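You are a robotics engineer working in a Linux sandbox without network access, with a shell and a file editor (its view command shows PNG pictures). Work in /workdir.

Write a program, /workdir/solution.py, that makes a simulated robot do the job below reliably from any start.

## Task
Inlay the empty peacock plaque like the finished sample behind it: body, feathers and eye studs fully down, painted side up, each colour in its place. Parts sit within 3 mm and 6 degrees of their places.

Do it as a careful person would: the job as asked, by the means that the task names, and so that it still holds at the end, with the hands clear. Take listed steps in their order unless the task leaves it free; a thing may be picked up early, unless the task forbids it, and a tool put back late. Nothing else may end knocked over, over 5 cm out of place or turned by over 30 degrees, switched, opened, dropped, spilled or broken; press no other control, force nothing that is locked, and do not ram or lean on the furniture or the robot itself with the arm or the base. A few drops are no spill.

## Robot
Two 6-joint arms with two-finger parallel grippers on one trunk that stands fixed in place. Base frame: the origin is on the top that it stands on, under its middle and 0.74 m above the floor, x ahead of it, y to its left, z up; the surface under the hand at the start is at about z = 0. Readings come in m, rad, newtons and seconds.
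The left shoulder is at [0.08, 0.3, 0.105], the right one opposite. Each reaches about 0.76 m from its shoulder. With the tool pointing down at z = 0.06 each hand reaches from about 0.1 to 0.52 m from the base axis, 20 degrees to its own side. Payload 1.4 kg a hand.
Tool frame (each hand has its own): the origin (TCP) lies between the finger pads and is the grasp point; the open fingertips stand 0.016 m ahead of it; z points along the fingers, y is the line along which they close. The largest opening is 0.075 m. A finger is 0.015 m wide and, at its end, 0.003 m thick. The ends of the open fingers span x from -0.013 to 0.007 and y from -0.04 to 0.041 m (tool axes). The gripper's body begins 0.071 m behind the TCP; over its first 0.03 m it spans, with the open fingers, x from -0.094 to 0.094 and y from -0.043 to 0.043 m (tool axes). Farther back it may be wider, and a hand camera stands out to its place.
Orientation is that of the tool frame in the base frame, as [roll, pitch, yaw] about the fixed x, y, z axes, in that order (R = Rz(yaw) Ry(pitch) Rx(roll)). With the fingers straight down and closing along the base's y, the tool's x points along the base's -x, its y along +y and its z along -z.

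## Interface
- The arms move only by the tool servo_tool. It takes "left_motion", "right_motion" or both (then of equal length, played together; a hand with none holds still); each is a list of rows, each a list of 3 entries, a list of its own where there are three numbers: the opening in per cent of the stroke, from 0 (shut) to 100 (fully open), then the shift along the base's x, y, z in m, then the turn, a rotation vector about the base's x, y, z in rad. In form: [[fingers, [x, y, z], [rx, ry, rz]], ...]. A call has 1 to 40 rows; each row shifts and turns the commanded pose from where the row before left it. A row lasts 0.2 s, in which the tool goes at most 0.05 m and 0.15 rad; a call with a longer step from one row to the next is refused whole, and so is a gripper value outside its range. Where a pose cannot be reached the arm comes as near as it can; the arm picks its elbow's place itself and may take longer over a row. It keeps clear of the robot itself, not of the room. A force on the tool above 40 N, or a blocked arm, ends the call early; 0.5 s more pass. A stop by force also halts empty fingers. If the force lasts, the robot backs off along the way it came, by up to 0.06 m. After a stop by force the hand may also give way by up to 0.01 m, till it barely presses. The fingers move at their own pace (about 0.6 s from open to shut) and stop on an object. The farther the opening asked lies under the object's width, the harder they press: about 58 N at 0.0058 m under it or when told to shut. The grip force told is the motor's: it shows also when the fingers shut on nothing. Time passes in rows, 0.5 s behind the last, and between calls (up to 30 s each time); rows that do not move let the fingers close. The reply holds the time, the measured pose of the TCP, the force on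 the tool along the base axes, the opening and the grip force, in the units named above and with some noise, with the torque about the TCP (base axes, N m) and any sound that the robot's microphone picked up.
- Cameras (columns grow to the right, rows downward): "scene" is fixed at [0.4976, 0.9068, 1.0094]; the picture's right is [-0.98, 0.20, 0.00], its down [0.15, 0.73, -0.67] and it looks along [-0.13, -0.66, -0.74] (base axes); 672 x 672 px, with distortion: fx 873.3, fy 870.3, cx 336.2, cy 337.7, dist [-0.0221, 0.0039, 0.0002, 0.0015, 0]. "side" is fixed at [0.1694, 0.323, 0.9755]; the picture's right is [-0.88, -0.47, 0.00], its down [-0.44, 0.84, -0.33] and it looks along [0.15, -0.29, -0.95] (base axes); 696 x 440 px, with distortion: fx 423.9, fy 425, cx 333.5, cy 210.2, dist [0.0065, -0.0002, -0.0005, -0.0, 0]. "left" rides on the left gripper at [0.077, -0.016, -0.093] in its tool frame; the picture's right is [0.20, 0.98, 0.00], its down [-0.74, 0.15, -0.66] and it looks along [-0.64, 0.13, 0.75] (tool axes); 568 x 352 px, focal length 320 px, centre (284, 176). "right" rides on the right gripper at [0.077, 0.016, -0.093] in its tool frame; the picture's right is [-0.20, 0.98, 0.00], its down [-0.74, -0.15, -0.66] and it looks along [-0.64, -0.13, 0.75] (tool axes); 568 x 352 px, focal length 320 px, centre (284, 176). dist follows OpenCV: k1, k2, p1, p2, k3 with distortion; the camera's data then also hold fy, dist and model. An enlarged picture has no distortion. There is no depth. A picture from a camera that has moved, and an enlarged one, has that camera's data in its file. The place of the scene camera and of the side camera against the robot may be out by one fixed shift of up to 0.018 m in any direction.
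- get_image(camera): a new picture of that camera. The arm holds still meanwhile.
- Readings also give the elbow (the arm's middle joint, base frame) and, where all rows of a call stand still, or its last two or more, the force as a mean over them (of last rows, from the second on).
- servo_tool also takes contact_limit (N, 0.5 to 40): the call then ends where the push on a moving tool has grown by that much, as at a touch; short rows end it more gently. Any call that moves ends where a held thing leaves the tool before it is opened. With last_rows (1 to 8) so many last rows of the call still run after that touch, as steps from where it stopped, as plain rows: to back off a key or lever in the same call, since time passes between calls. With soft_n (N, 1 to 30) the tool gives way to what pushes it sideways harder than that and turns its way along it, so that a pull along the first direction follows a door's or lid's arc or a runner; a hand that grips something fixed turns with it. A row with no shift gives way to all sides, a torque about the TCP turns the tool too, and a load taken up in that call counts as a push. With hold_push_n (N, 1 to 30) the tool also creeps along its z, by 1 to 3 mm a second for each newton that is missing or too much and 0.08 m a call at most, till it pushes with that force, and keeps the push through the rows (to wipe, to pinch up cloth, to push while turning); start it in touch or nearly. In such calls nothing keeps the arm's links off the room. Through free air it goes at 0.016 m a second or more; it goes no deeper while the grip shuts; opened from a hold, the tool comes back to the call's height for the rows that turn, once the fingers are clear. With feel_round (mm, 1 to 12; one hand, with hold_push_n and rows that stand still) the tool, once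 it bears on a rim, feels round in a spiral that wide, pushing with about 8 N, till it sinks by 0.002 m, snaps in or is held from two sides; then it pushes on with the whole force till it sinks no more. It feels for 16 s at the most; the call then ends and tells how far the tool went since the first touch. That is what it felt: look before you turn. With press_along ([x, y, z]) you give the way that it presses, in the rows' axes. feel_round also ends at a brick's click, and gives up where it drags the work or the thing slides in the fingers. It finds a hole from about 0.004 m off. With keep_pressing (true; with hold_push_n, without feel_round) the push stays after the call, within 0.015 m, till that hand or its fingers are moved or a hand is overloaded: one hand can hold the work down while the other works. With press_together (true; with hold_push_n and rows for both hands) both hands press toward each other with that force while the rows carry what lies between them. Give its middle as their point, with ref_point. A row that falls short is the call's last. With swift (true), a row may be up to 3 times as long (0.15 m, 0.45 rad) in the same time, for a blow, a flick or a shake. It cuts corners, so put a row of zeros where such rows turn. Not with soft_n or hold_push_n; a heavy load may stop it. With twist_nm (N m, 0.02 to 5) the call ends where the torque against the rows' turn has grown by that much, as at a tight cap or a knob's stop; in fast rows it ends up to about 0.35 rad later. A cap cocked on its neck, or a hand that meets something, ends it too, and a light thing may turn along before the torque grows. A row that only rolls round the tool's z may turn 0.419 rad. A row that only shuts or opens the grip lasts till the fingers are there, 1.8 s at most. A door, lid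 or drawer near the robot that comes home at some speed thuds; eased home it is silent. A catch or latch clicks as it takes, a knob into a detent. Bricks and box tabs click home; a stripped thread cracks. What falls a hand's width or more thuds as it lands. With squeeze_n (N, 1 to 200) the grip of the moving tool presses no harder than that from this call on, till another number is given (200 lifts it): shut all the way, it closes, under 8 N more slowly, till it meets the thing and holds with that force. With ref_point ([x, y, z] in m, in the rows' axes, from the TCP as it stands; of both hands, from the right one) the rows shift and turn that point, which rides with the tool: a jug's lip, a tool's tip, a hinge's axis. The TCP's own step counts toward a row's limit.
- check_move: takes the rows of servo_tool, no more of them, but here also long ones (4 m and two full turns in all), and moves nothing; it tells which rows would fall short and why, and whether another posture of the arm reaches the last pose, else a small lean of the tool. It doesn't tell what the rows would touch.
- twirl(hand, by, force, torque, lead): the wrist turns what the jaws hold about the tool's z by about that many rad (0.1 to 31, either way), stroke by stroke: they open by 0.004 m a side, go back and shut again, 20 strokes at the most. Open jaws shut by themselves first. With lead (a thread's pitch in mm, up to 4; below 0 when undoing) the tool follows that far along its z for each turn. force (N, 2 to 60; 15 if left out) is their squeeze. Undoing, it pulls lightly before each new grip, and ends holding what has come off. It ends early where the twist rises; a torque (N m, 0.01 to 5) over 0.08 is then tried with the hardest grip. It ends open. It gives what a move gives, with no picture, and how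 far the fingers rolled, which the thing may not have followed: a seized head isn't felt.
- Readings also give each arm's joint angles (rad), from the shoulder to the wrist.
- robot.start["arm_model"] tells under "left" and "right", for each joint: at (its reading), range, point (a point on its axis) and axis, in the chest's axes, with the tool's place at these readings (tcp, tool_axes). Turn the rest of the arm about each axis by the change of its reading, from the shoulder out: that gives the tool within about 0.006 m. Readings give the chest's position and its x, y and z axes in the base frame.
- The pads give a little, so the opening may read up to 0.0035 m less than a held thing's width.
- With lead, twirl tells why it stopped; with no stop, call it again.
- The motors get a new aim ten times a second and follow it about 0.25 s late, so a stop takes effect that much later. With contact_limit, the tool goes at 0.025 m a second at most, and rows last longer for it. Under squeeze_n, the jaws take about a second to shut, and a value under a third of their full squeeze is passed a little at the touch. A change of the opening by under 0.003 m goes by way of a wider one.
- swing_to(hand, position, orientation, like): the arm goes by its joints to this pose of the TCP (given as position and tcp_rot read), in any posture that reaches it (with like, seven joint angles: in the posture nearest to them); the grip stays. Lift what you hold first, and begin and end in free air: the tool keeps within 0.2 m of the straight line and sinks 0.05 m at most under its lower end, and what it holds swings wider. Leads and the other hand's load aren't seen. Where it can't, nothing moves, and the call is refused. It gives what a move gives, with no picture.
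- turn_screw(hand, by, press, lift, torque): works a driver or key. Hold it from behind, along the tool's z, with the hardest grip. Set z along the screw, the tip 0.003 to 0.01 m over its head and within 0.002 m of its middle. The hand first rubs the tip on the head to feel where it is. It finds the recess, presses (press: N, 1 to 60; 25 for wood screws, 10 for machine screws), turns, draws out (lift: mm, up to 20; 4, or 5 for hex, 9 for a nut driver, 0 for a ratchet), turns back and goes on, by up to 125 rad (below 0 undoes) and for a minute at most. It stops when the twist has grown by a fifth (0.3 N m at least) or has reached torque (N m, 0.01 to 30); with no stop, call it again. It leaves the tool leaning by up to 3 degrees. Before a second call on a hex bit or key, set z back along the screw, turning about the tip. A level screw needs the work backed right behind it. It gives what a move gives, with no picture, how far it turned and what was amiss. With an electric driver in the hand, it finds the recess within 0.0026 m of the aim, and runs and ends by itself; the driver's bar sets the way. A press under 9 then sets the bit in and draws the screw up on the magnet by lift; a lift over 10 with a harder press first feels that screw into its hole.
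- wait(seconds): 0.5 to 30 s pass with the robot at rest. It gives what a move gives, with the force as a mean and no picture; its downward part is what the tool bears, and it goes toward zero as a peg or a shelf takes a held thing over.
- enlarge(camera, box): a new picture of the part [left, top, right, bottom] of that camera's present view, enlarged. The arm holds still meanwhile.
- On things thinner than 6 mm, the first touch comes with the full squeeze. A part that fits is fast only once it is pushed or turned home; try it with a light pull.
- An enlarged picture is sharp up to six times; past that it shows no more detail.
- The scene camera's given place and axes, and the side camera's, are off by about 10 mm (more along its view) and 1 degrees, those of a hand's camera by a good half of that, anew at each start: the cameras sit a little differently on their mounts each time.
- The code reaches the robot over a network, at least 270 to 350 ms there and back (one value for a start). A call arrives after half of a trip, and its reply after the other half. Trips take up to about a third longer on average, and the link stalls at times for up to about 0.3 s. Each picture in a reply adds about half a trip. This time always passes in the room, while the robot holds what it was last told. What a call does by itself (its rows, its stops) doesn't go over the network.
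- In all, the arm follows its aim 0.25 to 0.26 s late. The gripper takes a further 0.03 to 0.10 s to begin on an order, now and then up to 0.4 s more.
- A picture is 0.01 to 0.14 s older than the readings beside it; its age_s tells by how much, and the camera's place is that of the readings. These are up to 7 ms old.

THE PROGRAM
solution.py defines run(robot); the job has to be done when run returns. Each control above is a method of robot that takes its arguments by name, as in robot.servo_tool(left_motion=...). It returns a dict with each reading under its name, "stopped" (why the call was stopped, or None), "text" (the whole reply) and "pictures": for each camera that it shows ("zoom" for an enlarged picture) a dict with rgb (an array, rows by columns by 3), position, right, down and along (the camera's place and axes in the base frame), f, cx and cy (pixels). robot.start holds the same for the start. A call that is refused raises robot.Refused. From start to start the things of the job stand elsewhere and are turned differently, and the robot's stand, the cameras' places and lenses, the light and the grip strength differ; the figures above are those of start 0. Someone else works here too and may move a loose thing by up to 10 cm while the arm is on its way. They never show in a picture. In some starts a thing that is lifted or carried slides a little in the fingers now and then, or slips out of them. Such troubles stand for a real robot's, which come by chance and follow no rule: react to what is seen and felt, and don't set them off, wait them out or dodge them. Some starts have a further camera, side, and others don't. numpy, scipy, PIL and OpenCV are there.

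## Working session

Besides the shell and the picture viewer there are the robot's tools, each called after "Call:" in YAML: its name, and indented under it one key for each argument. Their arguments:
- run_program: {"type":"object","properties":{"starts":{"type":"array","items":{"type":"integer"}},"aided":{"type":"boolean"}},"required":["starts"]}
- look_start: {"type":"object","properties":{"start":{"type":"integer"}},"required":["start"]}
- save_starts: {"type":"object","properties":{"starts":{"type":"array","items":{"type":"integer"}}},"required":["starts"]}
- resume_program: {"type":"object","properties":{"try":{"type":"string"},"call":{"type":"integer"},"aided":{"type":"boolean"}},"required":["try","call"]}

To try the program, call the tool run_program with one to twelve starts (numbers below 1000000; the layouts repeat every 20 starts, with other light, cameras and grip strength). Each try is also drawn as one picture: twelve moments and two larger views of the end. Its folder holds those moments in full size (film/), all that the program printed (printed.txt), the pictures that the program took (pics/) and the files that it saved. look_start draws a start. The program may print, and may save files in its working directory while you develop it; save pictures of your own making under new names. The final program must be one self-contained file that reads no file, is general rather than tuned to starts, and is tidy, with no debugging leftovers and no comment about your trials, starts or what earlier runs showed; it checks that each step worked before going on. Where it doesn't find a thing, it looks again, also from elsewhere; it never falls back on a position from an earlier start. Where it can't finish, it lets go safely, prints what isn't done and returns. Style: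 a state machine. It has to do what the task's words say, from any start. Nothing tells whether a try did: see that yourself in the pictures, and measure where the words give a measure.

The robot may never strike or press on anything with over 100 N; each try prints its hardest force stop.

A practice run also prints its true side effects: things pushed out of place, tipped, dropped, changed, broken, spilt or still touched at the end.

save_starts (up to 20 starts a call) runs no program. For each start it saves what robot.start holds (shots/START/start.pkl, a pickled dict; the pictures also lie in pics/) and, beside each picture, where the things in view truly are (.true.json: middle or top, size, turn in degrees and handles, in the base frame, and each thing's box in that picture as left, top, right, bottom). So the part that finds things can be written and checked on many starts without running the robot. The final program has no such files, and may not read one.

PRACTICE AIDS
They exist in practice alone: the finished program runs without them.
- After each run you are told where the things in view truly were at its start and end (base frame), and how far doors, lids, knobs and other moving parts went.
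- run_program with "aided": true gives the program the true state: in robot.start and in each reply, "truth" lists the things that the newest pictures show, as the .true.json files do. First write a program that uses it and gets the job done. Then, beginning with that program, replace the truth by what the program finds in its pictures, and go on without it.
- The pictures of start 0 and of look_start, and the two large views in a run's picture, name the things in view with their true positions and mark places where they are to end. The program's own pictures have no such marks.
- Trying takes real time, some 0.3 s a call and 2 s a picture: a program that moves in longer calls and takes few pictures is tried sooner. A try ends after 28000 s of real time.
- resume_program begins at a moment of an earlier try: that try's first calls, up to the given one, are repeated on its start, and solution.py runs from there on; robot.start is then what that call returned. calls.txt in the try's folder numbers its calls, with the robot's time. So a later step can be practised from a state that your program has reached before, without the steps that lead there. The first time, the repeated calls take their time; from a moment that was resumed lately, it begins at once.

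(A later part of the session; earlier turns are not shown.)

```bash
cd /workdir && wc -l src/*.py && cat src/h_job.py
```

```text
   262 src/a_geometry.py
    72 src/b_kinematics.py
   242 src/c_vision.py
   296 src/d_finding.py
   157 src/e_room.py
   136 src/f_arm.py
   314 src/g_planning.py
   633 src/h_job.py
  2112 total


# ------------------------------------------------------------------------------- the job

class State(Enum):
    FIND_PLAQUE = auto()
    CALIBRATE = auto()
    READ_SAMPLE = auto()
    SURVEY = auto()
    CHOOSE = auto()
    EXAMINE = auto()
    APPROACH = auto()
    DRAG = auto()
    GRIP = auto()
    CARRY = auto()
    SET_DOWN = auto()
    ALIGN = auto()
    INSERT = auto()
    RELEASE = auto()
    CHECK = auto()
    SEARCH = auto()
    RECOVER = auto()
    ABANDON = auto()
    INSPECT = auto()
    FINISH = auto()


@dataclass(eq=False)
class Seat:
    """A place in the plaque, the paint that belongs there, and for a stud the feather's seat."""

    name: str
    paint: str
    place: np.ndarray
    host: "Seat" = None
    part: Part = None

    @property
    def depth(self):
        return FEATHER.height if self.host else POCKET_DEPTH

    def vacate(self):
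        """Count its part as loose again."""
        self.part.askew, self.part.seat, self.part = True, None, None


IN_HAND_SPREAD = np.array([2.5 * MM, 0.6 * MM, 2.5 * MM, 1.5 * DEG, 4 * DEG, 3 * DEG])     # in the tool's axes
LANDMARK_SPREAD = np.array([3 * MM, 3 * MM, 2 * MM, 0.6 * DEG, 0.6 * DEG, 1.5 * DEG])
HOVER = 6 * MM             # of a part over its seat's rim, when it is lined up
OVERTRAVEL = 5 * MM        # of the command beyond the place where a part bears: a few newtons
MOST_SETBACKS = 40


def wiggle(rows, radius):
    """Offsets along a widening and closing spiral with a slight twist, which let a part slide off a rim."""
    steps = np.arange(1, rows + 1)
    cos, sin, twist = np.cos(0.7 * steps), np.sin(0.7 * steps), np.sin(1.1 * steps) / 0.14
    size = radius * np.interp(steps / rows, [0, 0.75, 1], [0.4, 1, 0])
    return size[:, None] * np.c_[cos, sin, np.zeros((rows, 3)), twist]


class Job:
    """The state machine. Each state is a method that returns the next state."""

    def __init__(self, robot):
        self.arms = [Arm(robot, "left", 1), Arm(robot, "right", -1)]
        self.arms[0].partner, self.arms[1].partner = self.arms[::-1]
        self.viewpoints = {arm: Viewpoints(arm) for arm in self.arms}
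        self.room = Room(self.arms)
        self.plaque = shift(0.32, 0.08, PLAQUE_TOP)
        self.seats = []
        self.part = self.seat = self.transfer = None     # the step in hand
        self.in_hand = None                              # the held part's pose in the tool frame
        self.target = None                               # the seat's pose in the latest picture
        self.setbacks = self.surveys = self.inspections = 0
        self.mishaps = 0                                 # setbacks since the part was gripped
        self.plaque_in_doubt = False

    def run(self):
        state = State.FIND_PLAQUE
        while state:
            state = self.step(state)

    def step(self, state):
        try:
            return getattr(self, state.name.lower())()
        except Setback as setback:
            print(f"{state.name.lower()}: {setback}")
            self.setbacks += 1
            if state is State.FINISH:
                return None
            if self.seats and self.setbacks <= MOST_SETBACKS:
                return State.RECOVER
            if not self.seats and self.setbacks < 3:
                return State.FIND_PLAQUE
            return State.FINISH if self.in_hand is None else State.ABANDON

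    # Helpers shared by the states.

    def park(self, arm):
        if np.abs(arm.posture - arm.parked).max() > 0.15:
            travel(self.room, arm, arm.parked)

    def use(self, arm):
        self.park(arm.partner)
        self.arm = arm

    def look_from(self, arm, merits, tried):
        """A view from the best of the arm's viewpoints not yet tried, or None."""
        self.use(arm)
        arm.opening = STROKE
        return arm.look() if self.viewpoints[arm].visit(self.room, merits, tried) else None

    def looks_at(self, points, most, farthest=0.45):
        """Views from either arm that between them show the points, until all have been shown."""
        cover = {arm: self.viewpoints[arm].coverage(points, farthest) for arm in self.arms}
        tried = {arm: [] for arm in self.arms}
        unseen = np.ones(len(points), bool)
        for _ in range(most):
            merits = {arm: cover[arm][:, unseen].sum(1) * (1 if arm is self.arm else 0.6) for arm in cover}
            arm = max(merits, key=lambda arm: merits[arm].max(), default=None)
            if arm is None or merits[arm].max() <= 0.015 * len(points):
                return
            view = self.look_from(arm, merits[arm], tried[arm])
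            if view is None:
                del cover[arm]
                continue
            unseen &= ~(view.sees(points) & (norm(points - view.eye, axis=1) < farthest + 0.03))
            yield view

    def screens(self, but=()):
        """Everything known that can hide a part."""
        face = self.plaque @ shift(0, 0, -POCKET_DEPTH)
        return [self.room.jig[0], (PLAQUE_FACE, face)] + self.room.sample + self.room.things(but)

    def observe(self, view, strays=()):
        """Bring the loose parts and the table's map up to date; look on the jig too for the stray paints."""
        room = self.room
        for part in [part for part in room.parts if part.seat is None]:
            if is_gone(view, part, self.screens([part])):
                room.parts.remove(part)
        for paint in SHAPE_OF:
            for found in detect_parts(view, paint, self.screens()):
                self.enter(found)
        for paint in strays:
            known = [part.pose for part in room.parts if part.paint == paint]
            for found in detect_strays(view, paint, self.screens(), known, room.jig[0][1]):
                self.enter(found)
        room.clutter.take(view, self.screens())

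    def enter(self, found):
        """Add a sighted part to those known, or improve what is known of it."""
        twins = [part for part in self.room.parts if (part.seat is None or part.shape is found.shape)
                 and norm(part.middle - found.middle) < (0.03 if part.paint == found.paint else 0.018)]
        if not twins:
            self.room.parts.append(found)
        elif not any(twin.seat for twin in twins):
            twin = self.part if self.part in twins else twins[0]
            self.room.parts = [part for part in self.room.parts if part is twin or part not in twins]
            alike = found.pose[:3, 2] @ twin.pose[:3, 2]
            if not found.oriented and abs(alike) > 0.7:
                found.pose, found.oriented = found.pose @ END_FOR_END if alike < 0 else found.pose, twin.oriented
            if not twin.askew and found.quality > 0.7 * twin.quality or found.oriented > twin.oriented:
                twin.paint, twin.pose, twin.quality, twin.oriented = found.paint, found.pose, found.quality, found.oriented

    def missing(self):
        """Paints of which fewer parts are known than the plaque needs."""
        return Counter(seat.paint for seat in self.seats) - Counter(part.paint for part in self.room.parts)

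    def seat_pose(self, seat):
        return seat.host.part.pose if seat.host else self.plaque @ seat.place

    def sight_seat(self, view, seat, others):
        """The seat's pose as this view shows it: from the feather's edges, or those of the plaque and its inlay."""
        inlay = [(part.shape, part.paint, part.pose, self.screens([part, self.part]) + others)
                 for part in self.room.parts if part.seat and (seat.host is None or part is seat.host.part)]
        if seat.host:
            (shape, paint, pose, others), place = inlay.pop(), shift()
        else:
            shape, paint, pose, place = PLAQUE, "cream", self.plaque, seat.place
            others = self.room.things([self.part]) + others
        for reach in (10, 24):
            fit = fit_pose([view], shape, paint, pose, LANDMARK_SPREAD * reach / 10, others, reach, inlay)
            if fit.good:
                return fit.pose @ place
        self.plaque_in_doubt = True
        raise Setback(f"the seat of {seat.name} is not recognised")

    def sight_held(self, view):
        """Measure how the part sits in the fingers, where it may have slid; returns its pose."""
        part = self.part
        spread = np.abs(np.kron(np.eye(2), self.in_hand[:3, :3].T)) @ IN_HAND_SPREAD
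        if part.shape is STUD:
            spread[5] = 0.01 * DEG
        fit = fit_pose([view], part.shape, part.paint, view.tool @ self.in_hand, spread, (), 10)
        if not fit.good or fit.support < 0.7:
            slides = [shift(0, 0, z) @ turn("y", pitch) for z, pitch in zip(*grid([0, 6 * MM], np.arange(-2, 3) * 0.25))]
            fits = [fit_pose([view], part.shape, part.paint, view.tool @ slide @ self.in_hand, 2 * spread, (), 20)
                    for slide in slides]
            fit = max([fit] + fits, key=lambda fit: fit.good * fit.support * fit.count)
        if not fit.good:
            raise Setback("the part in the hand is not recognised")
        part.pose = with_eye_on_top(view, part.paint, fit.pose)[0]
        self.in_hand = inv(view.tool) @ part.pose
        return part.pose

    def closeup(self, pose):
        """A picture; for a stud at the pose, one enlarged on it and on the feather around it."""
        corners = np.array(grid([-0.028, 0.028], [-0.028, 0.028], [-8 * MM, STUD.height])).T
        return self.arm.look(apply(pose, corners) if self.part.shape is STUD else None)

    def rise(self, height):
        """Lift the hand straight up by that much, as far as the arm allows."""
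        arm = self.arm
        line = arm.joints(shift(0, 0, np.linspace(0, height, 12)) @ arm.pose)
        straight = np.logical_and.accumulate(arm.slack(line) > min(0.02, arm.slack(line[0]) - 0.005))
        goal = within_reach(arm, shift(0, 0, height) @ arm.pose)
        if straight.sum() > 1:
            arm.move_to(arm.tool(line[straight][-1]), pace=0.012)
        if not straight.all():
            arm.move_to(goal)

    def holding(self):
        return self.in_hand is not None and self.arm.gap > GRIP_WIDTH[self.part.shape] / 3

    # Getting to know the table.

    def find_plaque(self):
        ahead = np.array(grid(np.arange(0.22, 0.47, 0.04), np.arange(-0.12, 0.3, 0.04), [PLAQUE_TOP])).T
        for arm in self.arms:
            self.park(arm)
        for arm in self.arms:
            merits, tried = self.viewpoints[arm].coverage(ahead, 0.5).sum(1), []
            for _ in range(4):
                view = self.look_from(arm, merits, tried)
                fit = view and find_plaque(view, self.plaque, 0.16)
                if fit and is_plaque(fit):
                    self.plaque = shift(*fit.pose[:2, 3], PLAQUE_TOP) @ turn("z", heading(fit.pose))
                    self.room.set_plaque(self.plaque)
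                    return State.CALIBRATE
        raise Setback("the empty plaque is not found")

    def calibrate(self):
        sightings = []
        for arm in (self.arm, self.arm.partner):
            sightings += self.sight_plaque(arm)
        plaque, misses = calibrate(self.arms, sightings, {}, self.plaque)
        sightings = [sighting for sighting, miss in zip(sightings, misses) if miss < 12]
        views = {arm: [view for view, _ in sightings if view.arm is arm] for arm in self.arms}
        if min(map(len, views.values())) < 4:
            raise Setback("the views of the plaque disagree")
        fingers = {arm: fit_fingers(views[arm]) for arm in self.arms}
        self.plaque, _ = calibrate(self.arms, sightings, {a: fit for a, fit in fingers.items() if fit.good}, plaque)
        self.room.set_plaque(self.plaque)
        for arm in self.arms:
            tints = np.vstack([view.tints(view.paint("cream")) for view in views[arm]] + [CREAM / arm.white])
            arm.white, arm.calibrated = CREAM / np.median(tints, 0), True
        return State.READ_SAMPLE

    def sight_plaque(self, arm):
        """Fits of the plaque from postures that differ as much as they can."""
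        stock = self.viewpoints[arm]
        shown = stock.coverage(apply(self.plaque, PLAQUE.points[::20]), 0.42).mean(1)
        merits, sightings, tried = ramp(shown, 0.3 * shown.max(), 0.7 * shown.max()), [], []
        while len(sightings) < 6 and len(tried) < 14:
            novelty = np.min([norm((stock.postures - other) * [1.5, 1.5, 1.5, 1.5, 1.5, 1], axis=1)
                              for other in tried or [arm.parked]], 0)
            view = self.look_from(arm, merits * novelty, tried)
            if view is None:
                break
            fit = find_plaque(view, self.plaque, 0.05)
            if is_plaque(fit):
                sightings.append((view, view.relative(fit)))
        return sightings

    def read_sample(self):
        pose = self.plaque @ shift(0.28, 0.04) @ SAMPLE_STANCE
        votes = np.zeros((2, len(FEATHER_SEATS), 3))
        unread = np.ones(len(FEATHER_SEATS), bool)
        tried = {arm: [] for arm in self.arms}
        for arm in [self.arm] * 3 + [self.arm.partner] * 4 + [self.arm] * 3:
            eyes = (pose @ FEATHER_SEATS @ shift(0, 0, STUD.height))[unread, :3, 3]
            points = np.vstack([apply(pose, PLAQUE_LOOPS[0]), np.repeat(eyes, 3, 0)])
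            view = self.look_from(arm, self.viewpoints[arm].coverage(points, 0.5, pose[:3, 2]).sum(1), tried[arm])
            fit = view and find_sample(view, self.plaque)
            if not fit or not fit.good or fit.count < 150:
                continue
            pose = fit.pose
            self.room.set_sample(pose)
            votes += read_sample(view, pose)
            ranked = np.sort(votes)
            unread = (ranked[..., 2] < 0.5 + 3 * ranked[..., 1]).any(0)
            if not unread.any():
                break
        else:
            raise Setback("the sample's colours cannot be read")
        feathers = [Seat(f"feather {i + 1}", FEATHER_PAINTS[choice], FEATHER_SEATS[i])
                    for i, choice in enumerate(votes[0].argmax(1))]
        studs = [Seat(f"stud {i + 1}", STUD_PAINTS[choice], FEATHER_SEATS[i], feathers[i])
                 for i, choice in enumerate(votes[1].argmax(1))]
        self.seats = [Seat("the body", "blue", BODY_SEAT)] + feathers + studs
        return State.SURVEY

    def survey(self):
        wider = 0.04 * min(self.surveys, 2)
        points = np.array(grid(np.arange(0.11 - wider, 0.65, 0.03), np.arange(-0.42 - wider, 0.5 + wider, 0.03), [0.01])).T
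        fixed = self.room.jig + self.room.sample + self.room.robot
        points = points[np.all([shape.distance(apply(inv(pose), points)) > 5 * MM for shape, pose in fixed], 0)]
        self.surveys += 1
        for view in self.looks_at(points, 14, 0.42 - wider):
            self.observe(view, self.missing() if self.surveys > 2 else ())
< truncated lines 323-339 >
...          transfer = plan_transfer(self.room, part, self.seat_pose(seat))
                        if transfer is None and shape is FEATHER:
                            transfer = plan_drag(self.room, part)
                        if transfer is None and shape is STUD and lean(part.pose) > 45 * DEG:
                            transfer = plan_tip(self.room, part)
                        if transfer:
                            options.append((transfer.cost + part.setbacks, part, transfer))
                if options:
                    _, self.part, self.transfer = min(options, key=lambda option: option[0])
                    self.seat = seat
                    return State.EXAMINE if self.transfer.kind == "tip" and not self.part.oriented else State.APPROACH
        return State.SURVEY if self.missing() and self.surveys < 6 else State.INSPECT

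    def examine(self):
        """Look at the ends of a fallen stud until the dot tells which is its top."""
        arm, part, tried = self.transfer.arm, self.part, []
        stock = self.viewpoints[arm]
        facing = sum(stock.coverage(part.middle[None], 0.35, sense * part.pose[:3, 2])[:, 0] for sense in (1, -1))
        merits = facing * stock.coverage(part.middle[None])[:, 0] / norm(stock.cameras[:, :3, 3] - part.middle, axis=1)
        while not part.oriented and len(tried) < 4 and (view := self.look_from(arm, merits, tried)):
            self.observe(view)
        part.oriented = True
        return State.CHOOSE

    def approach(self):
        """Look at the part from just behind the grip."""
        arm, part = self.transfer.arm, self.part
        self.use(arm)
        planned = part.pose
        arm.opening = GRIP_WIDTH[part.shape] + 2 * PICK_SPARE
        travel(self.room, arm, arm.joints(within_reach(arm, planned @ self.transfer.grip @ shift(0, 0, -LOOK_HEIGHT))))
        view, part.quality = arm.look(), 0
        self.observe(view)
        spread = resting_spread(part.shape, part.pose, 4 * MM, 5 * DEG, part.askew)
        fit = fit_pose([view], part.shape, part.paint, part.pose, spread, self.screens([part]), 10)
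        if part not in self.room.parts or not fit.good:
            print(f"the {part.paint} part is not where it was")
            return State.SEARCH
        part.pose = with_eye_on_top(view, part.paint, fit.pose)[0]
        if part.shape is STUD:
            part.pose = part.pose @ turn("z", heading(inv(part.pose) @ planned))
        if norm(apply(part.pose, part.shape.corners) - apply(planned, part.shape.corners), axis=1).max() > 0.012:
            part.setbacks += 0.25
            return State.CHOOSE
        path = arm.line_to(part.pose @ self.transfer.grip)
        if (arm.slack(path) < 0).any() or tight(arm, path) and not arm.can_follow(path):
            arm.refused.append(arm.joints(planned @ self.transfer.grip))
            return State.CHOOSE
        return State.DRAG if self.transfer.kind == "drag" else State.GRIP

    def reach_down(self):
        arm, pose = self.arm, self.part.pose @ self.transfer.grip
        arm.move_to(shift(0, 0, CLEAR_HEIGHT) @ pose, 1.5 * MM)
        arm.follow(arm.line_to(pose), 6 * MM)
        if arm.pose[2, 3] - pose[2, 3] > 7 * MM:
            raise Setback("the fingers met something")
        if norm(arm.pose[:3, 3] - pose[:3, 3]) > 2 * MM:
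            arm.follow(arm.line_to(pose), 6 * MM, arm.detour(0.7 * SHAKE))

    def drag(self):
        arm, part = self.arm, self.part
        arm.set_opening(0)
        self.reach_down()
        pull = shift(*(self.transfer.goal - part.pose)[:2, 3])
        arm.follow(arm.line_to(pull @ arm.pose), 8 * MM)
        part.pose, part.quality = pull @ part.pose, 0
        part.setbacks += 1
        self.rise(LOOK_HEIGHT)
        return State.SEARCH

    def grip(self):
        arm, part = self.arm, self.part
        self.reach_down()
        arm.set_opening(0)
        if abs(arm.gap - GRIP_WIDTH[part.shape] + 2 * MM) > 6 * MM:
            raise Setback("the fingers did not close on the part")
        self.in_hand, self.mishaps = inv(arm.pose) @ part.pose, 0
        self.in_hand[1, 3] = inv(self.transfer.grip)[1, 3]
        arm.move_to(shift(0, 0, CLEAR_HEIGHT) @ arm.pose, pace=0.008)
        return State.CARRY

    def carry(self):
        arm, transfer = self.arm, self.transfer
        hover = shift(0, 0, HOVER + 3 * MM + (self.seat.depth if transfer.kind == "seat" else 0)) @ transfer.goal
        path = carry_route(self.room, arm, self.part, self.in_hand, hover)
        arm.move_to(arm.tool(path[0]))
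        arm.follow(path[1:], 0.025)
        arm.move_to(hover @ inv(self.in_hand), 2.5 * MM, 0.01)
        return State.ALIGN if transfer.kind == "seat" else State.SET_DOWN

    def set_down(self):
        arm, part, transfer = self.arm, self.part, self.transfer
        if transfer.kind == "stage" and not self.mishaps:
            self.sight_held(self.closeup(arm.pose @ self.in_hand))
        down = transfer.goal @ inv(self.in_hand)
        arm.move_to(shift(0, 0, HOVER) @ down, 2 * MM, 0.01)
        arm.servo(arm.bearing(down, OVERTRAVEL + 2 * MM) + arm.still(1))
        self.let_go()
        part.pose, part.askew = transfer.goal, False
        if self.plaque_in_doubt:
            return State.INSPECT
        return State.CHOOSE if transfer.kind == "stage" else State.SEARCH

    def let_go(self):
        """Ease the pressure, open the fingers a little and lift them clear."""
        arm, part = self.arm, self.part
        part.pose, part.quality = arm.pose @ self.in_hand, 0
        arm.servo(arm.bearing(arm.pose, 1 * MM))
        arm.set_opening(arm.gap + 2 * (RELEASE_SPARE + 1 * MM))
        self.in_hand = None
        self.rise(LOOK_HEIGHT)

    def align(self):
        """Steer the part over its seat by what one picture shows of both."""
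        arm, part, seat = self.arm, self.part, self.seat
        for _ in range(4):
            view = self.closeup(arm.pose @ self.in_hand)
            held = self.sight_held(view)
            self.target = self.sight_seat(view, seat, [(part.shape, held)])
            if seat.host and (lean(self.target) > 3 * DEG or self.target[2, 3] > PLAQUE_TOP - 2.5 * MM):
                seat.host.part.pose = self.target
                seat.host.vacate()
                raise Setback(f"{seat.host.name} is not down in its seat")
            if part.shape is STUD:
                self.target = self.target @ turn("z", heading(inv(self.target) @ held))
            misses = apply(inv(self.target) @ held, part.shape.corners) - part.shape.corners - [0, 0, seat.depth + HOVER]
            if norm(misses[:, :2], axis=1).max() < 0.8 * MM and np.abs(misses[:, 2]).max() < 2.5 * MM:
                break
            hover = shift(0, 0, seat.depth + HOVER) @ self.target @ inv(self.in_hand)
            if lean(held) > 60 * DEG or self.room.clearance(arm, arm.joints(hover)[None], arm.gap, [part])[0] < 1 * MM:
                raise Setback("the part is held too far askew")
            arm.move_to(hover, 0.7 * MM, 5 * MM)
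            if norm(misses, axis=1).max() < 4 * MM:
                break
        return State.INSERT

    def insert(self):
        """Lower the part into its seat, wiggle it off the rim if need be, and press it home."""
        arm, depth = self.arm, self.seat.depth
        home = self.target @ inv(self.in_hand)
        fingertips = apply(inv(self.in_hand), np.reshape(finger_rings(arm.gap), (-1, 3)))[:, 2].min()
        proud = max(0, depth - fingertips)     # where the fingertips bear first, the part drops this much on release
        arm.follow(arm.line_to(shift(0, 0, depth) @ home), 2 * MM)
        arm.follow(arm.line_to(shift(0, 0, depth + 1 * MM) @ home), 1.5 * MM, arm.lift(-7 * MM, 1.5 * MM) + arm.still(1))
        radii = [8 * MM, 6 * MM]
        for _ in range(4):
            height = arm.pose[2, 3] - home[2, 3]
            if height < depth - 3.5 * MM:
                arm.servo(arm.bearing(shift(0, 0, -height) @ arm.pose, OVERTRAVEL) + arm.detour(wiggle(14, 3.5 * MM)))
                if arm.pose[2, 3] - home[2, 3] < proud + 2.5 * MM + depth / 8:
                    return State.RELEASE
            elif radii:
                arm.servo(arm.bearing(shift(0, 0, height) @ home, OVERTRAVEL) + arm.detour(wiggle(34, radii.pop())))
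        arm.servo(arm.bearing(arm.pose, 0))
        arm.move_to(shift(0, 0, depth + HOVER) @ home, 2 * MM, 5 * MM)
        self.part.setbacks += 0.25
        self.mishaps += 0.25
        if self.mishaps >= 1:
            raise Setback(f"the part does not go into the seat of {self.seat.name}")
        return State.ALIGN

    def release(self):
        self.let_go()
        return State.CHECK

    def check(self):
        """Make sure that the part lies fully down in its seat; else it counts as loose again."""
        part, seat = self.part, self.seat
        view = self.closeup(self.seat_pose(seat))
        target = self.sight_seat(view, seat, [(part.shape, part.pose)])
        if part.shape is STUD:
            target = target @ turn("z", heading(inv(target) @ part.pose))
        found = fit_in_seat(view, part, target, seat.depth, self.screens([part]))
        if found is None:
            print(f"the {part.paint} part is not seen in the seat of {seat.name}")
            return State.SEARCH
        fit, down = found
        part.pose, eye = with_eye_on_top(view, part.paint, fit.pose)
        if down and eye is not False:
            error = inv(target) @ fit.pose
            part.pose = self.seat_pose(seat) @ shift(*error[:2, 3]) @ turn("z", heading(error))
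            part.seat, seat.part = seat, part
        else:
            print(f"the {part.paint} part is not down in the seat of {seat.name}")
            part.askew = True
            part.setbacks += 1
        return State.CHOOSE

    # When something goes wrong.

    def search(self):
        """Look around the place where the part was last known to be."""
        part = self.part
        if part in self.room.parts:
            self.room.parts.remove(part)
        points = at_height(np.vstack([circle(radius, 12) for radius in (0.02, 0.06, 0.1, 0.13)]), 0.01)
        for view in self.looks_at(points + [*part.middle[:2], 0], 5, 0.38):
            self.observe(view, [part.paint])
            if part.paint not in self.missing():
                for found in self.room.parts:
                    if found.paint == part.paint and norm(found.middle - part.middle) < 0.02:
                        found.setbacks = part.setbacks + 0.5
                return State.CHOOSE
        return State.SURVEY

    def recover(self):
        """After a setback: put a held part on the table, or free the hand and look for the part."""
        arm, part = self.arm, self.part
        if part is not None:
            part.setbacks += 1
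        arm.servo(arm.still(6))
        if self.holding():
            self.mishaps += 1
            if self.mishaps > 3:
                return State.ABANDON
            self.transfer = plan_set_down(self.room, arm, part, self.in_hand)
            self.rise(CLEAR_HEIGHT)
            return State.CARRY if self.transfer else State.ABANDON
        if self.in_hand is not None:
            part.pose, self.in_hand = arm.pose @ self.in_hand, None
        if arm.pose[2, 3] < 0.1:
            arm.set_opening(arm.gap + 8 * MM)
            self.rise(LOOK_HEIGHT)
        if self.plaque_in_doubt:
            return State.INSPECT
        return State.CHOOSE if part is None or part.seat else State.SEARCH

    def abandon(self):
        """Lower a part that cannot be taken anywhere until it bears on something, and let it go."""
        arm = self.arm
        try:
            for _ in range(25):
                height = arm.pose[2, 3]
                arm.servo(arm.lift(-OVERTRAVEL))
                if height - arm.pose[2, 3] < 1 * MM:
                    break
        except Setback as setback:
            print(setback)
        self.part.pose, self.in_hand = arm.pose @ self.in_hand, None
        arm.set_opening(arm.gap + 8 * MM)
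        self.rise(LOOK_HEIGHT)
        return State.SEARCH if self.setbacks <= MOST_SETBACKS else State.FINISH

    # The end.

    def inspect(self):
        """Look the whole plaque over; go on if it has moved or a part has left its seat."""
        self.inspections += 1
        self.part = None
        filled = [seat for seat in self.seats if seat.part]
        doubted, self.plaque_in_doubt = self.plaque_in_doubt, False
        confirmed = set()
        for _ in range(3):
            points = [self.plaque @ seat.place for seat in self.seats if seat not in confirmed]
            points = np.vstack([apply(pose, at_height(circle(0.04, 6), 0.02)) for pose in points])
            for view in self.looks_at(points, 2, 0.3):
                if self.resight_plaque(view):
                    confirmed |= {seat for seat in filled if self.shows_seated(view, seat)}
            if confirmed.issuperset(filled):
                break
        faulty = [seat for seat in filled if seat not in confirmed]
        for seat in faulty:
            print(f"the {seat.paint} part is no longer seen in the seat of {seat.name}")
            seat.vacate()
        return State.CHOOSE if (doubted or faulty) and self.inspections < 5 else State.FINISH

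    def resight_plaque(self, view):
        """Find the plaque in a view, and follow it with its inlay if it has moved; returns whether it is seen."""
        inlay = [part for part in self.room.parts if part.seat]
        fit = fit_pose([view], PLAQUE, "cream", self.plaque, LANDMARK_SPREAD, self.room.things(), 14)
        if not fit.good:
            pose = find_plaque(view, self.plaque, 0.12).pose
            moved = [(part.shape, pose @ inv(self.plaque) @ part.pose) for part in inlay]
            fit = fit_pose([view], PLAQUE, "cream", pose, LANDMARK_SPREAD, moved, 10)
        if not fit.good or fit.count < 100:
            return False
        if norm(apply(fit.pose, PLAQUE_LOOPS[0]) - apply(self.plaque, PLAQUE_LOOPS[0]), axis=1).max() > 8 * MM:
            move = shift(*fit.pose[:2, 3], PLAQUE_TOP) @ turn("z", heading(fit.pose)) @ inv(self.plaque)
            for part in inlay:
                part.pose = move @ part.pose
            self.plaque = move @ self.plaque
            self.room.set_plaque(self.plaque)
        view.place(self.plaque @ inv(fit.pose) @ view.pose)
        return True

    def shows_seated(self, view, seat):
        part = seat.part
        if not view.sees(part.middle[None])[0]:
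            return False
        found = fit_in_seat(view, part, part.pose, seat.depth, self.screens([part]))
        return found is not None and found[1]

    def finish(self):
        for seat in self.seats:
            if seat.part is None:
                print(f"not done: the {seat.paint} part for {seat.name}")
        if not self.seats:
            print("not done: nothing is inlaid")
        for arm in self.arms:
            self.park(arm)
        return None


def run(robot):
    Job(robot).run()
```

```bash
cd /workdir && cat src/g_planning.py
```

```text
# ------------------------------------------------------------------------------- planning

TRAVEL_MARGIN = 14 * MM
LOOK_HEIGHT = 0.055        # of the hand over its grip, when it looks at a part
CLEAR_HEIGHT = 0.02        # of the hand over its grip, at which the fingertips clear the part
SLANTS = {BODY: np.array([0, 35, -35]) * DEG, FEATHER: np.array([0, 17, -17]) * DEG, STUD: [0.0]}
GRIP_WIDTH = {BODY: 46 * MM, FEATHER: 42 * MM, STUD: 20 * MM}
TIP_HEIGHT = {BODY: 10 * MM, FEATHER: 10 * MM, STUD: 21.5 * MM}     # of the fingertips over a part's base
PICK_SPARE, RELEASE_SPARE = 7 * MM, 3 * MM                          # between an open finger and the part
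TILTS = np.array([-50, -42, -35, -28, -22, -16, -8, 0, 10, 20]) * DEG
SPINS = turn("z", np.arange(0, 360, 15) * DEG)


def joint_path(*postures):
    """Postures at short, even steps along straight lines in joint space."""
    legs = [np.linspace(a, b, 2 + int(np.abs(b - a).max() / 0.04))[1:] for a, b in zip(postures, postures[1:])]
    return np.concatenate([postures[:1]] + legs)


def is_clear(room, arm, path, margin, **options):
    """Whether a path keeps the margin; near its ends it need only be as clear as they are."""
    if (arm.slack(path) < min(0.01, arm.slack(path[0]))).any():
        return False
    gaps = room.clearance(arm, path, max(arm.gap, arm.opening), **options)
    tcp = arm.tool(path)[:, :3, 3]
    needed = [gaps[end] - 2 * MM + 0.25 * norm(tcp - tcp[end], axis=1) for end in (0, -1)]
    return bool((gaps >= np.minimum(margin, np.minimum(*needed))).all())


def route(room, arm, start, goal, **options):
    """A clear path between two postures, by way of raised ones if need be."""
    if not np.isfinite([start, goal]).all():
        raise Setback("a pose is out of reach")
    margin = TRAVEL_MARGIN if arm.calibrated else 2 * TRAVEL_MARGIN
    random = np.random.default_rng(0)
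    paths = [joint_path(start, goal)]
    for lift in np.arange(1, 60) * 0.012:
        raised = np.array([0, -0.6, -0.6, 0, 0, 0]) * lift
        stray = random.normal(0, 0.4 * lift, (2, 6))
        vias = np.array([start, goal]) + raised + stray, (start + goal)[None] / 2 + raised + stray[:1]
        paths += [joint_path(start, *np.clip(via, JOINT_LOW + 0.12, JOINT_HIGH - 0.12), goal) for via in vias]
    for path in paths:
        if is_clear(room, arm, path, margin, **options):
            return path
    raise Setback(f"the {arm.name} arm finds no clear way")


def carry_route(room, arm, part, in_hand, goal):
    """A clear path between raised postures that takes a held part to the pose, as low and level as can be."""
    load = apply(in_hand, part.shape.corners[::2])
    options = dict(but=[part], load=load)
    tools = arm.pose, goal @ inv(in_hand)
    for height in (0.046, 0.054, 0.066, 0.08, 0.1):
        ends = np.array([within_reach(arm, shift(0, 0, max(0, height - apply(tool, load)[:, 2].min())) @ tool)
                         for tool in tools])
        postures = arm.joints(ends)
        if (arm.slack(postures) < 0.01).any():
            continue
        free = joint_path(*postures)
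        loose = arm.tool(free) @ in_hand
        steady = np.linspace(loose[0], loose[-1], len(loose))
        level = upright(loose, steady[:, 2, :3]) @ loose
        level[:, :2, 3], level[:, 2, 3] = loose[:, :2, 3], steady[:, 2, 3]
        for path in (arm.joints(level @ inv(in_hand)), free):
            if (arm.slack(path) > 0.01).all() and room.clearance(arm, path, arm.gap, **options).min() > 11 * MM:
                return path
    return route(room, arm, *[arm.joints(within_reach(arm, shift(0, 0, 0.04) @ tool)) for tool in tools], **options)


def upright(pose, up=(0.0, 0.0, 1.0)):
    """The least rotation after which the pose's own direction `up` points upward."""
    now = unit((pose[..., :3, :3] @ np.asarray(up)[..., None])[..., 0])
    axis = np.cross(now, [0, 0, 1.0])
    vector = unit(axis) * np.arctan2(norm(axis, axis=-1), now[..., 2])[..., None]
    return pose_of(np.concatenate([0 * vector, vector], -1))


class Viewpoints:
    """A stock of postures from which an arm's camera can look at the table."""

    def __init__(self, arm):
        low, high = [-1.5, -0.9, -0.85, -1.3, -0.8, -1.9], [1.5, 0.9, 0.7, -0.15, 0.8, 1.9]
        postures = np.random.default_rng(1).uniform(low, high, (25000, 6))
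        tools = arm.tool(postures)
        keep = (np.abs(tools[:, 2, 3] - 0.22) < 0.13) & (tools[:, 2, 2] < -0.45) & (tools[:, 0, 3] > 0.08)
        self.arm, self.postures = arm, postures[keep]
        self.cameras = tools[keep] @ arm.told_mount
        self.free = np.zeros(PICTURE[::-1], np.float32)
        self.free[14:-14, 14:-14] = 1
        for rings in finger_rings(STROKE):
            local = apply(inv(arm.told_mount), rings[1:].reshape(-1, 3))
            hull = cv2.convexHull(np.int32(local[:, :2] / local[:, 2:] * FOCAL + PICTURE / 2))
            cv2.fillConvexPoly(self.free, hull, 0)
            cv2.polylines(self.free, [hull], True, 0, 30)

    def coverage(self, points, farthest=0.45, normal=(0, 0, 1.0)):
        """For each posture, which of the points it shows from near enough and not too flat."""
        local = apply(inv(self.cameras), points)
        pixels = local[..., :2] / np.maximum(local[..., 2:], 0.01) * FOCAL + PICTURE / 2
        distance = norm(local, axis=-1)
        height = (self.cameras[:, :3, 3] @ normal)[:, None] - points @ normal
        return (sample(self.free, pixels) > 0.5) & (distance < farthest) & (height > 0.55 * distance)

    def visit(self, room, merits, tried):
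        """Go to the best clear posture unlike those tried; returns whether there was one."""
        arm = self.arm
        merits = merits / max(merits.max(), 1e-9) * (1 - 0.04 * np.abs(self.postures - arm.posture).max(1))
        for posture in tried:
            merits = merits * ramp(np.abs(self.postures - posture).max(1), 0.15, 0.5)
        best = np.argsort(-merits)[:400]
        best = best[merits[best] > 0.01]
        margin = 1.4 * TRAVEL_MARGIN if arm.calibrated else 2.2 * TRAVEL_MARGIN
        clear = best[room.clearance(arm, self.postures[best], STROKE) > margin] if len(best) else best
        for posture in self.postures[clear[:6]]:
            tried.append(posture)
            try:
                travel(room, arm, posture)
                return True
            except Setback:
                continue
        return False


def travel(room, arm, goal):
    """Move an empty hand to a posture."""
    path = route(room, arm, arm.posture, goal)
    if tight(arm, path) and not arm.can_follow(path):
        raise Setback(f"the {arm.name} arm would meet itself")
    arm.follow(path[1:], 0.045)


def tight(arm, path):
    """Whether the hand comes so near its own arm that the robot should be asked first."""
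    links = arm.links(path)
    return bool(((self_gap(arm, links, placed(links[-1], hand_balls(arm, arm.opening))) < 0.025)
                 | (path[:, 2] > 0.62)).any())


def fingertips_at(hands, x, height):
    """Hand orientations made into poses with the fingers' lowest few millimetres over x, at that height."""
    zs = np.linspace(FINGER[-1, 0], FINGER[-2, 0], 12)
    edges = np.array([[np.interp(z, FINGER[:, 0], FINGER[:, side]), 0, z] for z in zs for side in (1, 2)])
    heights = apply(hands, edges)[..., 2]
    low = heights < heights.min(1, keepdims=True) + 7 * MM
    middles = apply(hands, ((edges * low[..., None]).sum(1) / low.sum(1)[:, None])[:, None])[:, 0]
    return shift(x - middles[:, 0], -middles[:, 1], height - heights.min(1)) @ hands


def grips(shape):
    """Tool poses in a part's frame, their tilts about the closing line, and their slants in plan."""
    slants, flips, tilts = grid(SLANTS[shape], [0.0] if shape is STUD else [0.0, math.pi], TILTS)
    hands = turn("z", slants + flips) @ turn("y", math.pi + tilts)
    return fingertips_at(hands, -2 * MM * (shape is FEATHER), TIP_HEIGHT[shape]), tilts, slants


def within_reach(arm, pose):
    """The pose, with the fingers swung away from the arm's foot or toward it as far as it takes to be reached."""
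    x, y = unit(pose[:2, 3] - arm.foot[:2])
    poses = pose_of(np.outer(sorted(np.arange(-30, 31) * DEG, key=abs), [0, 0, 0, y, -x, 0])) @ pose
    poses[:, :3, 3] = pose[:3, 3]
    return poses[(arm.slack(arm.joints(poses)) > 0.04).argmax()]


def tool_costs(room, arm, tools, opening, but):
    """What it costs to bring the hand down to each of the poses; infinite where it cannot be done."""
    postures = arm.joints(shift(0, 0, 4 * MM) @ tools)
    slack = np.minimum(arm.slack(postures), arm.slack(arm.joints(shift(0, 0, CLEAR_HEIGHT) @ tools)))
    usable = slack > 0.05
    for refused in arm.refused:
        usable &= np.abs(np.nan_to_num(postures) - refused).max(-1) > 0.12
    costs = np.full(usable.shape, np.inf)
    if usable.any():
        postures = postures[usable]
        gaps = room.clearance(arm, postures, opening, but, with_partner=False)
        body_gaps = room.gap(placed(arm.tool(postures), hand_balls(arm, 0)[-15:]), but).min(-1)
        costs[usable] = np.where(gaps > 3.5 * MM, 0, np.inf) + (
            2 * ramp(gaps, 6 * MM, 3.5 * MM) + 2 * ramp(body_gaps, 18 * MM, 4 * MM)
            + ramp(slack[usable], 0.2, 0.05) + ramp(postures[:, 2], 0.55, 0.9) + 2 * ramp(postures[:, 2], -0.6, -1.05)
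            + 0.05 * np.abs(postures[:, 5]))
    return costs


def grip_costs(room, arm, part, poses, spare):
    """The cost of each grip on a part at each of the poses, with so much room beside each finger.

    A stud can be gripped from any side: the best side counts, and is returned too.
    """
    sides = SPINS if part.shape is STUD else SPINS[:1]
    tools = (poses[:, None] @ sides)[:, :, None] @ grips(part.shape)[0]
    costs = tool_costs(room, arm, tools, GRIP_WIDTH[part.shape] + 2 * spare, [part])
    return costs.min(1), sides[costs.argmin(1)]


def staging_poses(room, part, headings):
    """Free places on the table where a part can be put down to be gripped anew, each at the headings."""
    x, y = grid(np.arange(0.12, 0.5, 0.015), np.arange(-0.4, 0.41, 0.015))
    spots = np.c_[x, y, np.full(len(x), 5 * MM), np.full(len(x), part.shape.radius - 0.015)]
    roomy = room.gap(spots, [part])
    feet = np.array([norm(spots[:, :2] - arm.foot[:2], axis=1) for arm in room.arms])
    rank = np.abs(feet.min(0) - 0.32) + 0.5 * feet.max(0) - 3 * roomy
    chosen = []
    for index in np.argsort(rank):
        if roomy[index] > 0.02 and len(chosen) < 12 and all(norm(spots[index, :2] - c) > 0.055 for c in chosen):
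            chosen.append(spots[index, :2])
    poses = [shift(*spot) @ spin @ shift(*-part.shape.centre[:2]) for spot in chosen for spin in headings]
    return np.array(poses).reshape(-1, 4, 4)


def grounded(shape, pose):
    """The pose's attitude, with the shape's middle over the origin and its lowest point at z = 0."""
    return shift(*-apply(pose, shape.centre)[:2], -apply(pose, shape.corners)[:, 2].min()) @ pose


@dataclass
class Transfer:
    """One carry: the arm, its grip in the part's frame, and the pose in which it leaves the part."""

    arm: Arm
    grip: np.ndarray
    goal: np.ndarray
    kind: str      # "seat", "stage", "tip" or "drag"
    cost: float


def plan_transfer(room, part, seat):
    """The first carry of the cheapest way to bring a part to the seat's pose, or None."""
    hands, tilts, slants = grips(part.shape)
    awkward = (tilts / (30 * DEG)) ** 2 + 1.0 * (slants != 0)
    picks = [grip_costs(room, arm, part, part.pose[None], PICK_SPARE) for arm in room.arms]
    places = [grip_costs(room, arm, part, seat[None], RELEASE_SPARE) for arm in room.arms]
    pick = np.array([costs[0] for costs, _ in picks]) + awkward
    place = np.array([costs[0] for costs, _ in places]) + 3 * awkward + 50 * ramp(-tilts, 26 * DEG, 60 * DEG)
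    onward, stop = place, np.full(place.shape, -1)
    headings = SPINS[:1] if part.shape is STUD else SPINS[::2]
    stages = staging_poses(room, part, headings) if (pick + place).min() > 4 else []
    if len(stages):
        stops = [grip_costs(room, arm, part, stages, PICK_SPARE) for arm in room.arms]
        there = np.array([costs for costs, _ in stops])
        for _ in range(2):
            through = there + 3 + (there + awkward + onward[:, None]).min((0, 2))[:, None]
            onward, stop = np.minimum(place, through.min(1)), np.where(place <= through.min(1), -1, through.argmin(1))
    total = pick + onward
    side, grip = np.unravel_index(total.argmin(), total.shape)
    if not np.isfinite(total[side, grip]):
        return None
    index = stop[side, grip]
    stance = picks[side][1][0, grip]
    goal = seat @ places[side][1][0, grip] if index < 0 else stages[index] @ stops[side][1][index, grip]
    return Transfer(room.arms[side], stance @ hands[grip], goal @ inv(stance), "seat" if index < 0 else "stage",
                    total[side, grip])


def cheapest(options):
    return min((option for option in options if np.isfinite(option.cost)), key=lambda o: o.cost, default=None)


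def plan_landing(room, arm, part, in_hand, stages, kind):
    """The carry that leaves a part, held in this way, in the handiest of the poses."""
    costs = tool_costs(room, arm, stages @ inv(in_hand), GRIP_WIDTH[part.shape] + 2 * RELEASE_SPARE, [part])
    costs += 3 * norm(stages[:, :2, 3] - part.pose[:2, 3], axis=1)
    if not len(costs):
        return Transfer(arm, inv(in_hand), part.pose, kind, np.inf)
    return Transfer(arm, inv(in_hand), stages[costs.argmin()], kind, costs.min())


def plan_set_down(room, arm, part, in_hand):
    """A carry that leaves a held part on a free place of the table, level or else as it is held; or None."""
    spots = staging_poses(room, part, SPINS[::2])
    as_held = shift(*part.shape.centre[:2]) @ grounded(part.shape, arm.pose @ in_hand)
    return (cheapest([plan_landing(room, arm, part, in_hand, spots, "stage")])
            or cheapest([plan_landing(room, arm, part, in_hand, spots @ as_held, "tip")]))


def plan_tip(room, part):
    """A carry that turns a fallen stud toward upright, far enough for it to tip the rest of the way; or None.

    Where the hand cannot lean toward the stud's top for that, it first lays the stud down another way round.
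    """
    axis = part.pose[:3, 2]
    lying = abs(axis[2]) < 0.9
    frames = shift(*part.middle[:2]) @ (turn("z", [math.atan2(axis[1], axis[0])]) if lying else SPINS[::2])
    ways = [(swing, 180 * (tilt < 0), tilt) for swing in (80, 74, 68) for tilt in (22, 27, 32, -40, -46)]
    ways += [(0, flip, tilt) for flip in (0, 180) for tilt in (15, 0, -20, -35) if lying]
    spots = staging_poses(room, part, SPINS[::2])
    options = []
    for frame, (swing, flip, tilt), arm in product(frames, np.array(ways) * DEG, room.arms):
        hand = turn("z", [flip]) @ turn("y", math.pi + tilt)
        tool = frame @ fingertips_at(hand, 2 * MM * lying, part.middle[2] - 4.5 * MM)
        pick = tool_costs(room, arm, tool, GRIP_WIDTH[STUD] + 2 * PICK_SPARE, [part])[0]
        if np.isfinite(pick):
            stages = spots @ grounded(STUD, turn("y", -min(swing, lean(part.pose))) @ inv(frame) @ part.pose)
            facing = (unit(arm.foot[:2] - stages[:, :2, 3]) * stages[:, :2, 2]).sum(1) > -0.1
            option = plan_landing(room, arm, part, inv(tool[0]) @ part.pose, stages[facing | (swing > 0)], "tip")
            options.append(replace(option, cost=option.cost + pick + 10 * (90 * DEG - swing)))
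    return cheapest(options)


def plan_drag(room, part):
    """A way to pull a feather that cannot be gripped to a better place by its hole, or None."""
    spins, tilts = grid(np.arange(0, 360, 15) * DEG, np.array([-35, -25, -15, -5, 5]) * DEG)
    hooks = fingertips_at(turn("z", spins) @ turn("y", math.pi + tilts), 0, FEATHER.height - 7 * MM)
    options = []
    for pull in 0.06 * SPINS[:, :3, 0]:
        sweep = shift(*np.outer(pull, [0.5, 1])) @ part.pose
        corners = placed(sweep, np.c_[FEATHER.corners, np.zeros(len(FEATHER.corners))])
        roomy = room.gap(corners + [0, 0, 4 * MM, 0], [part]).min()
        away = [norm(sweep[-1, :2, 3] - arm.foot[:2]) for arm in room.arms]
        for arm in room.arms if roomy > 0 else []:
            costs = tool_costs(room, arm, np.array([part.pose, *sweep])[:, None] @ hooks, 0, [part]).max(0)
            costs += (tilts / (30 * DEG)) ** 2 + 100 * abs(min(away) - 0.3) + 4 * ramp(roomy, 0.02, 0)
            options.append(Transfer(arm, hooks[costs.argmin()], sweep[-1], "drag", costs.min()))
    return cheapest(options)
```

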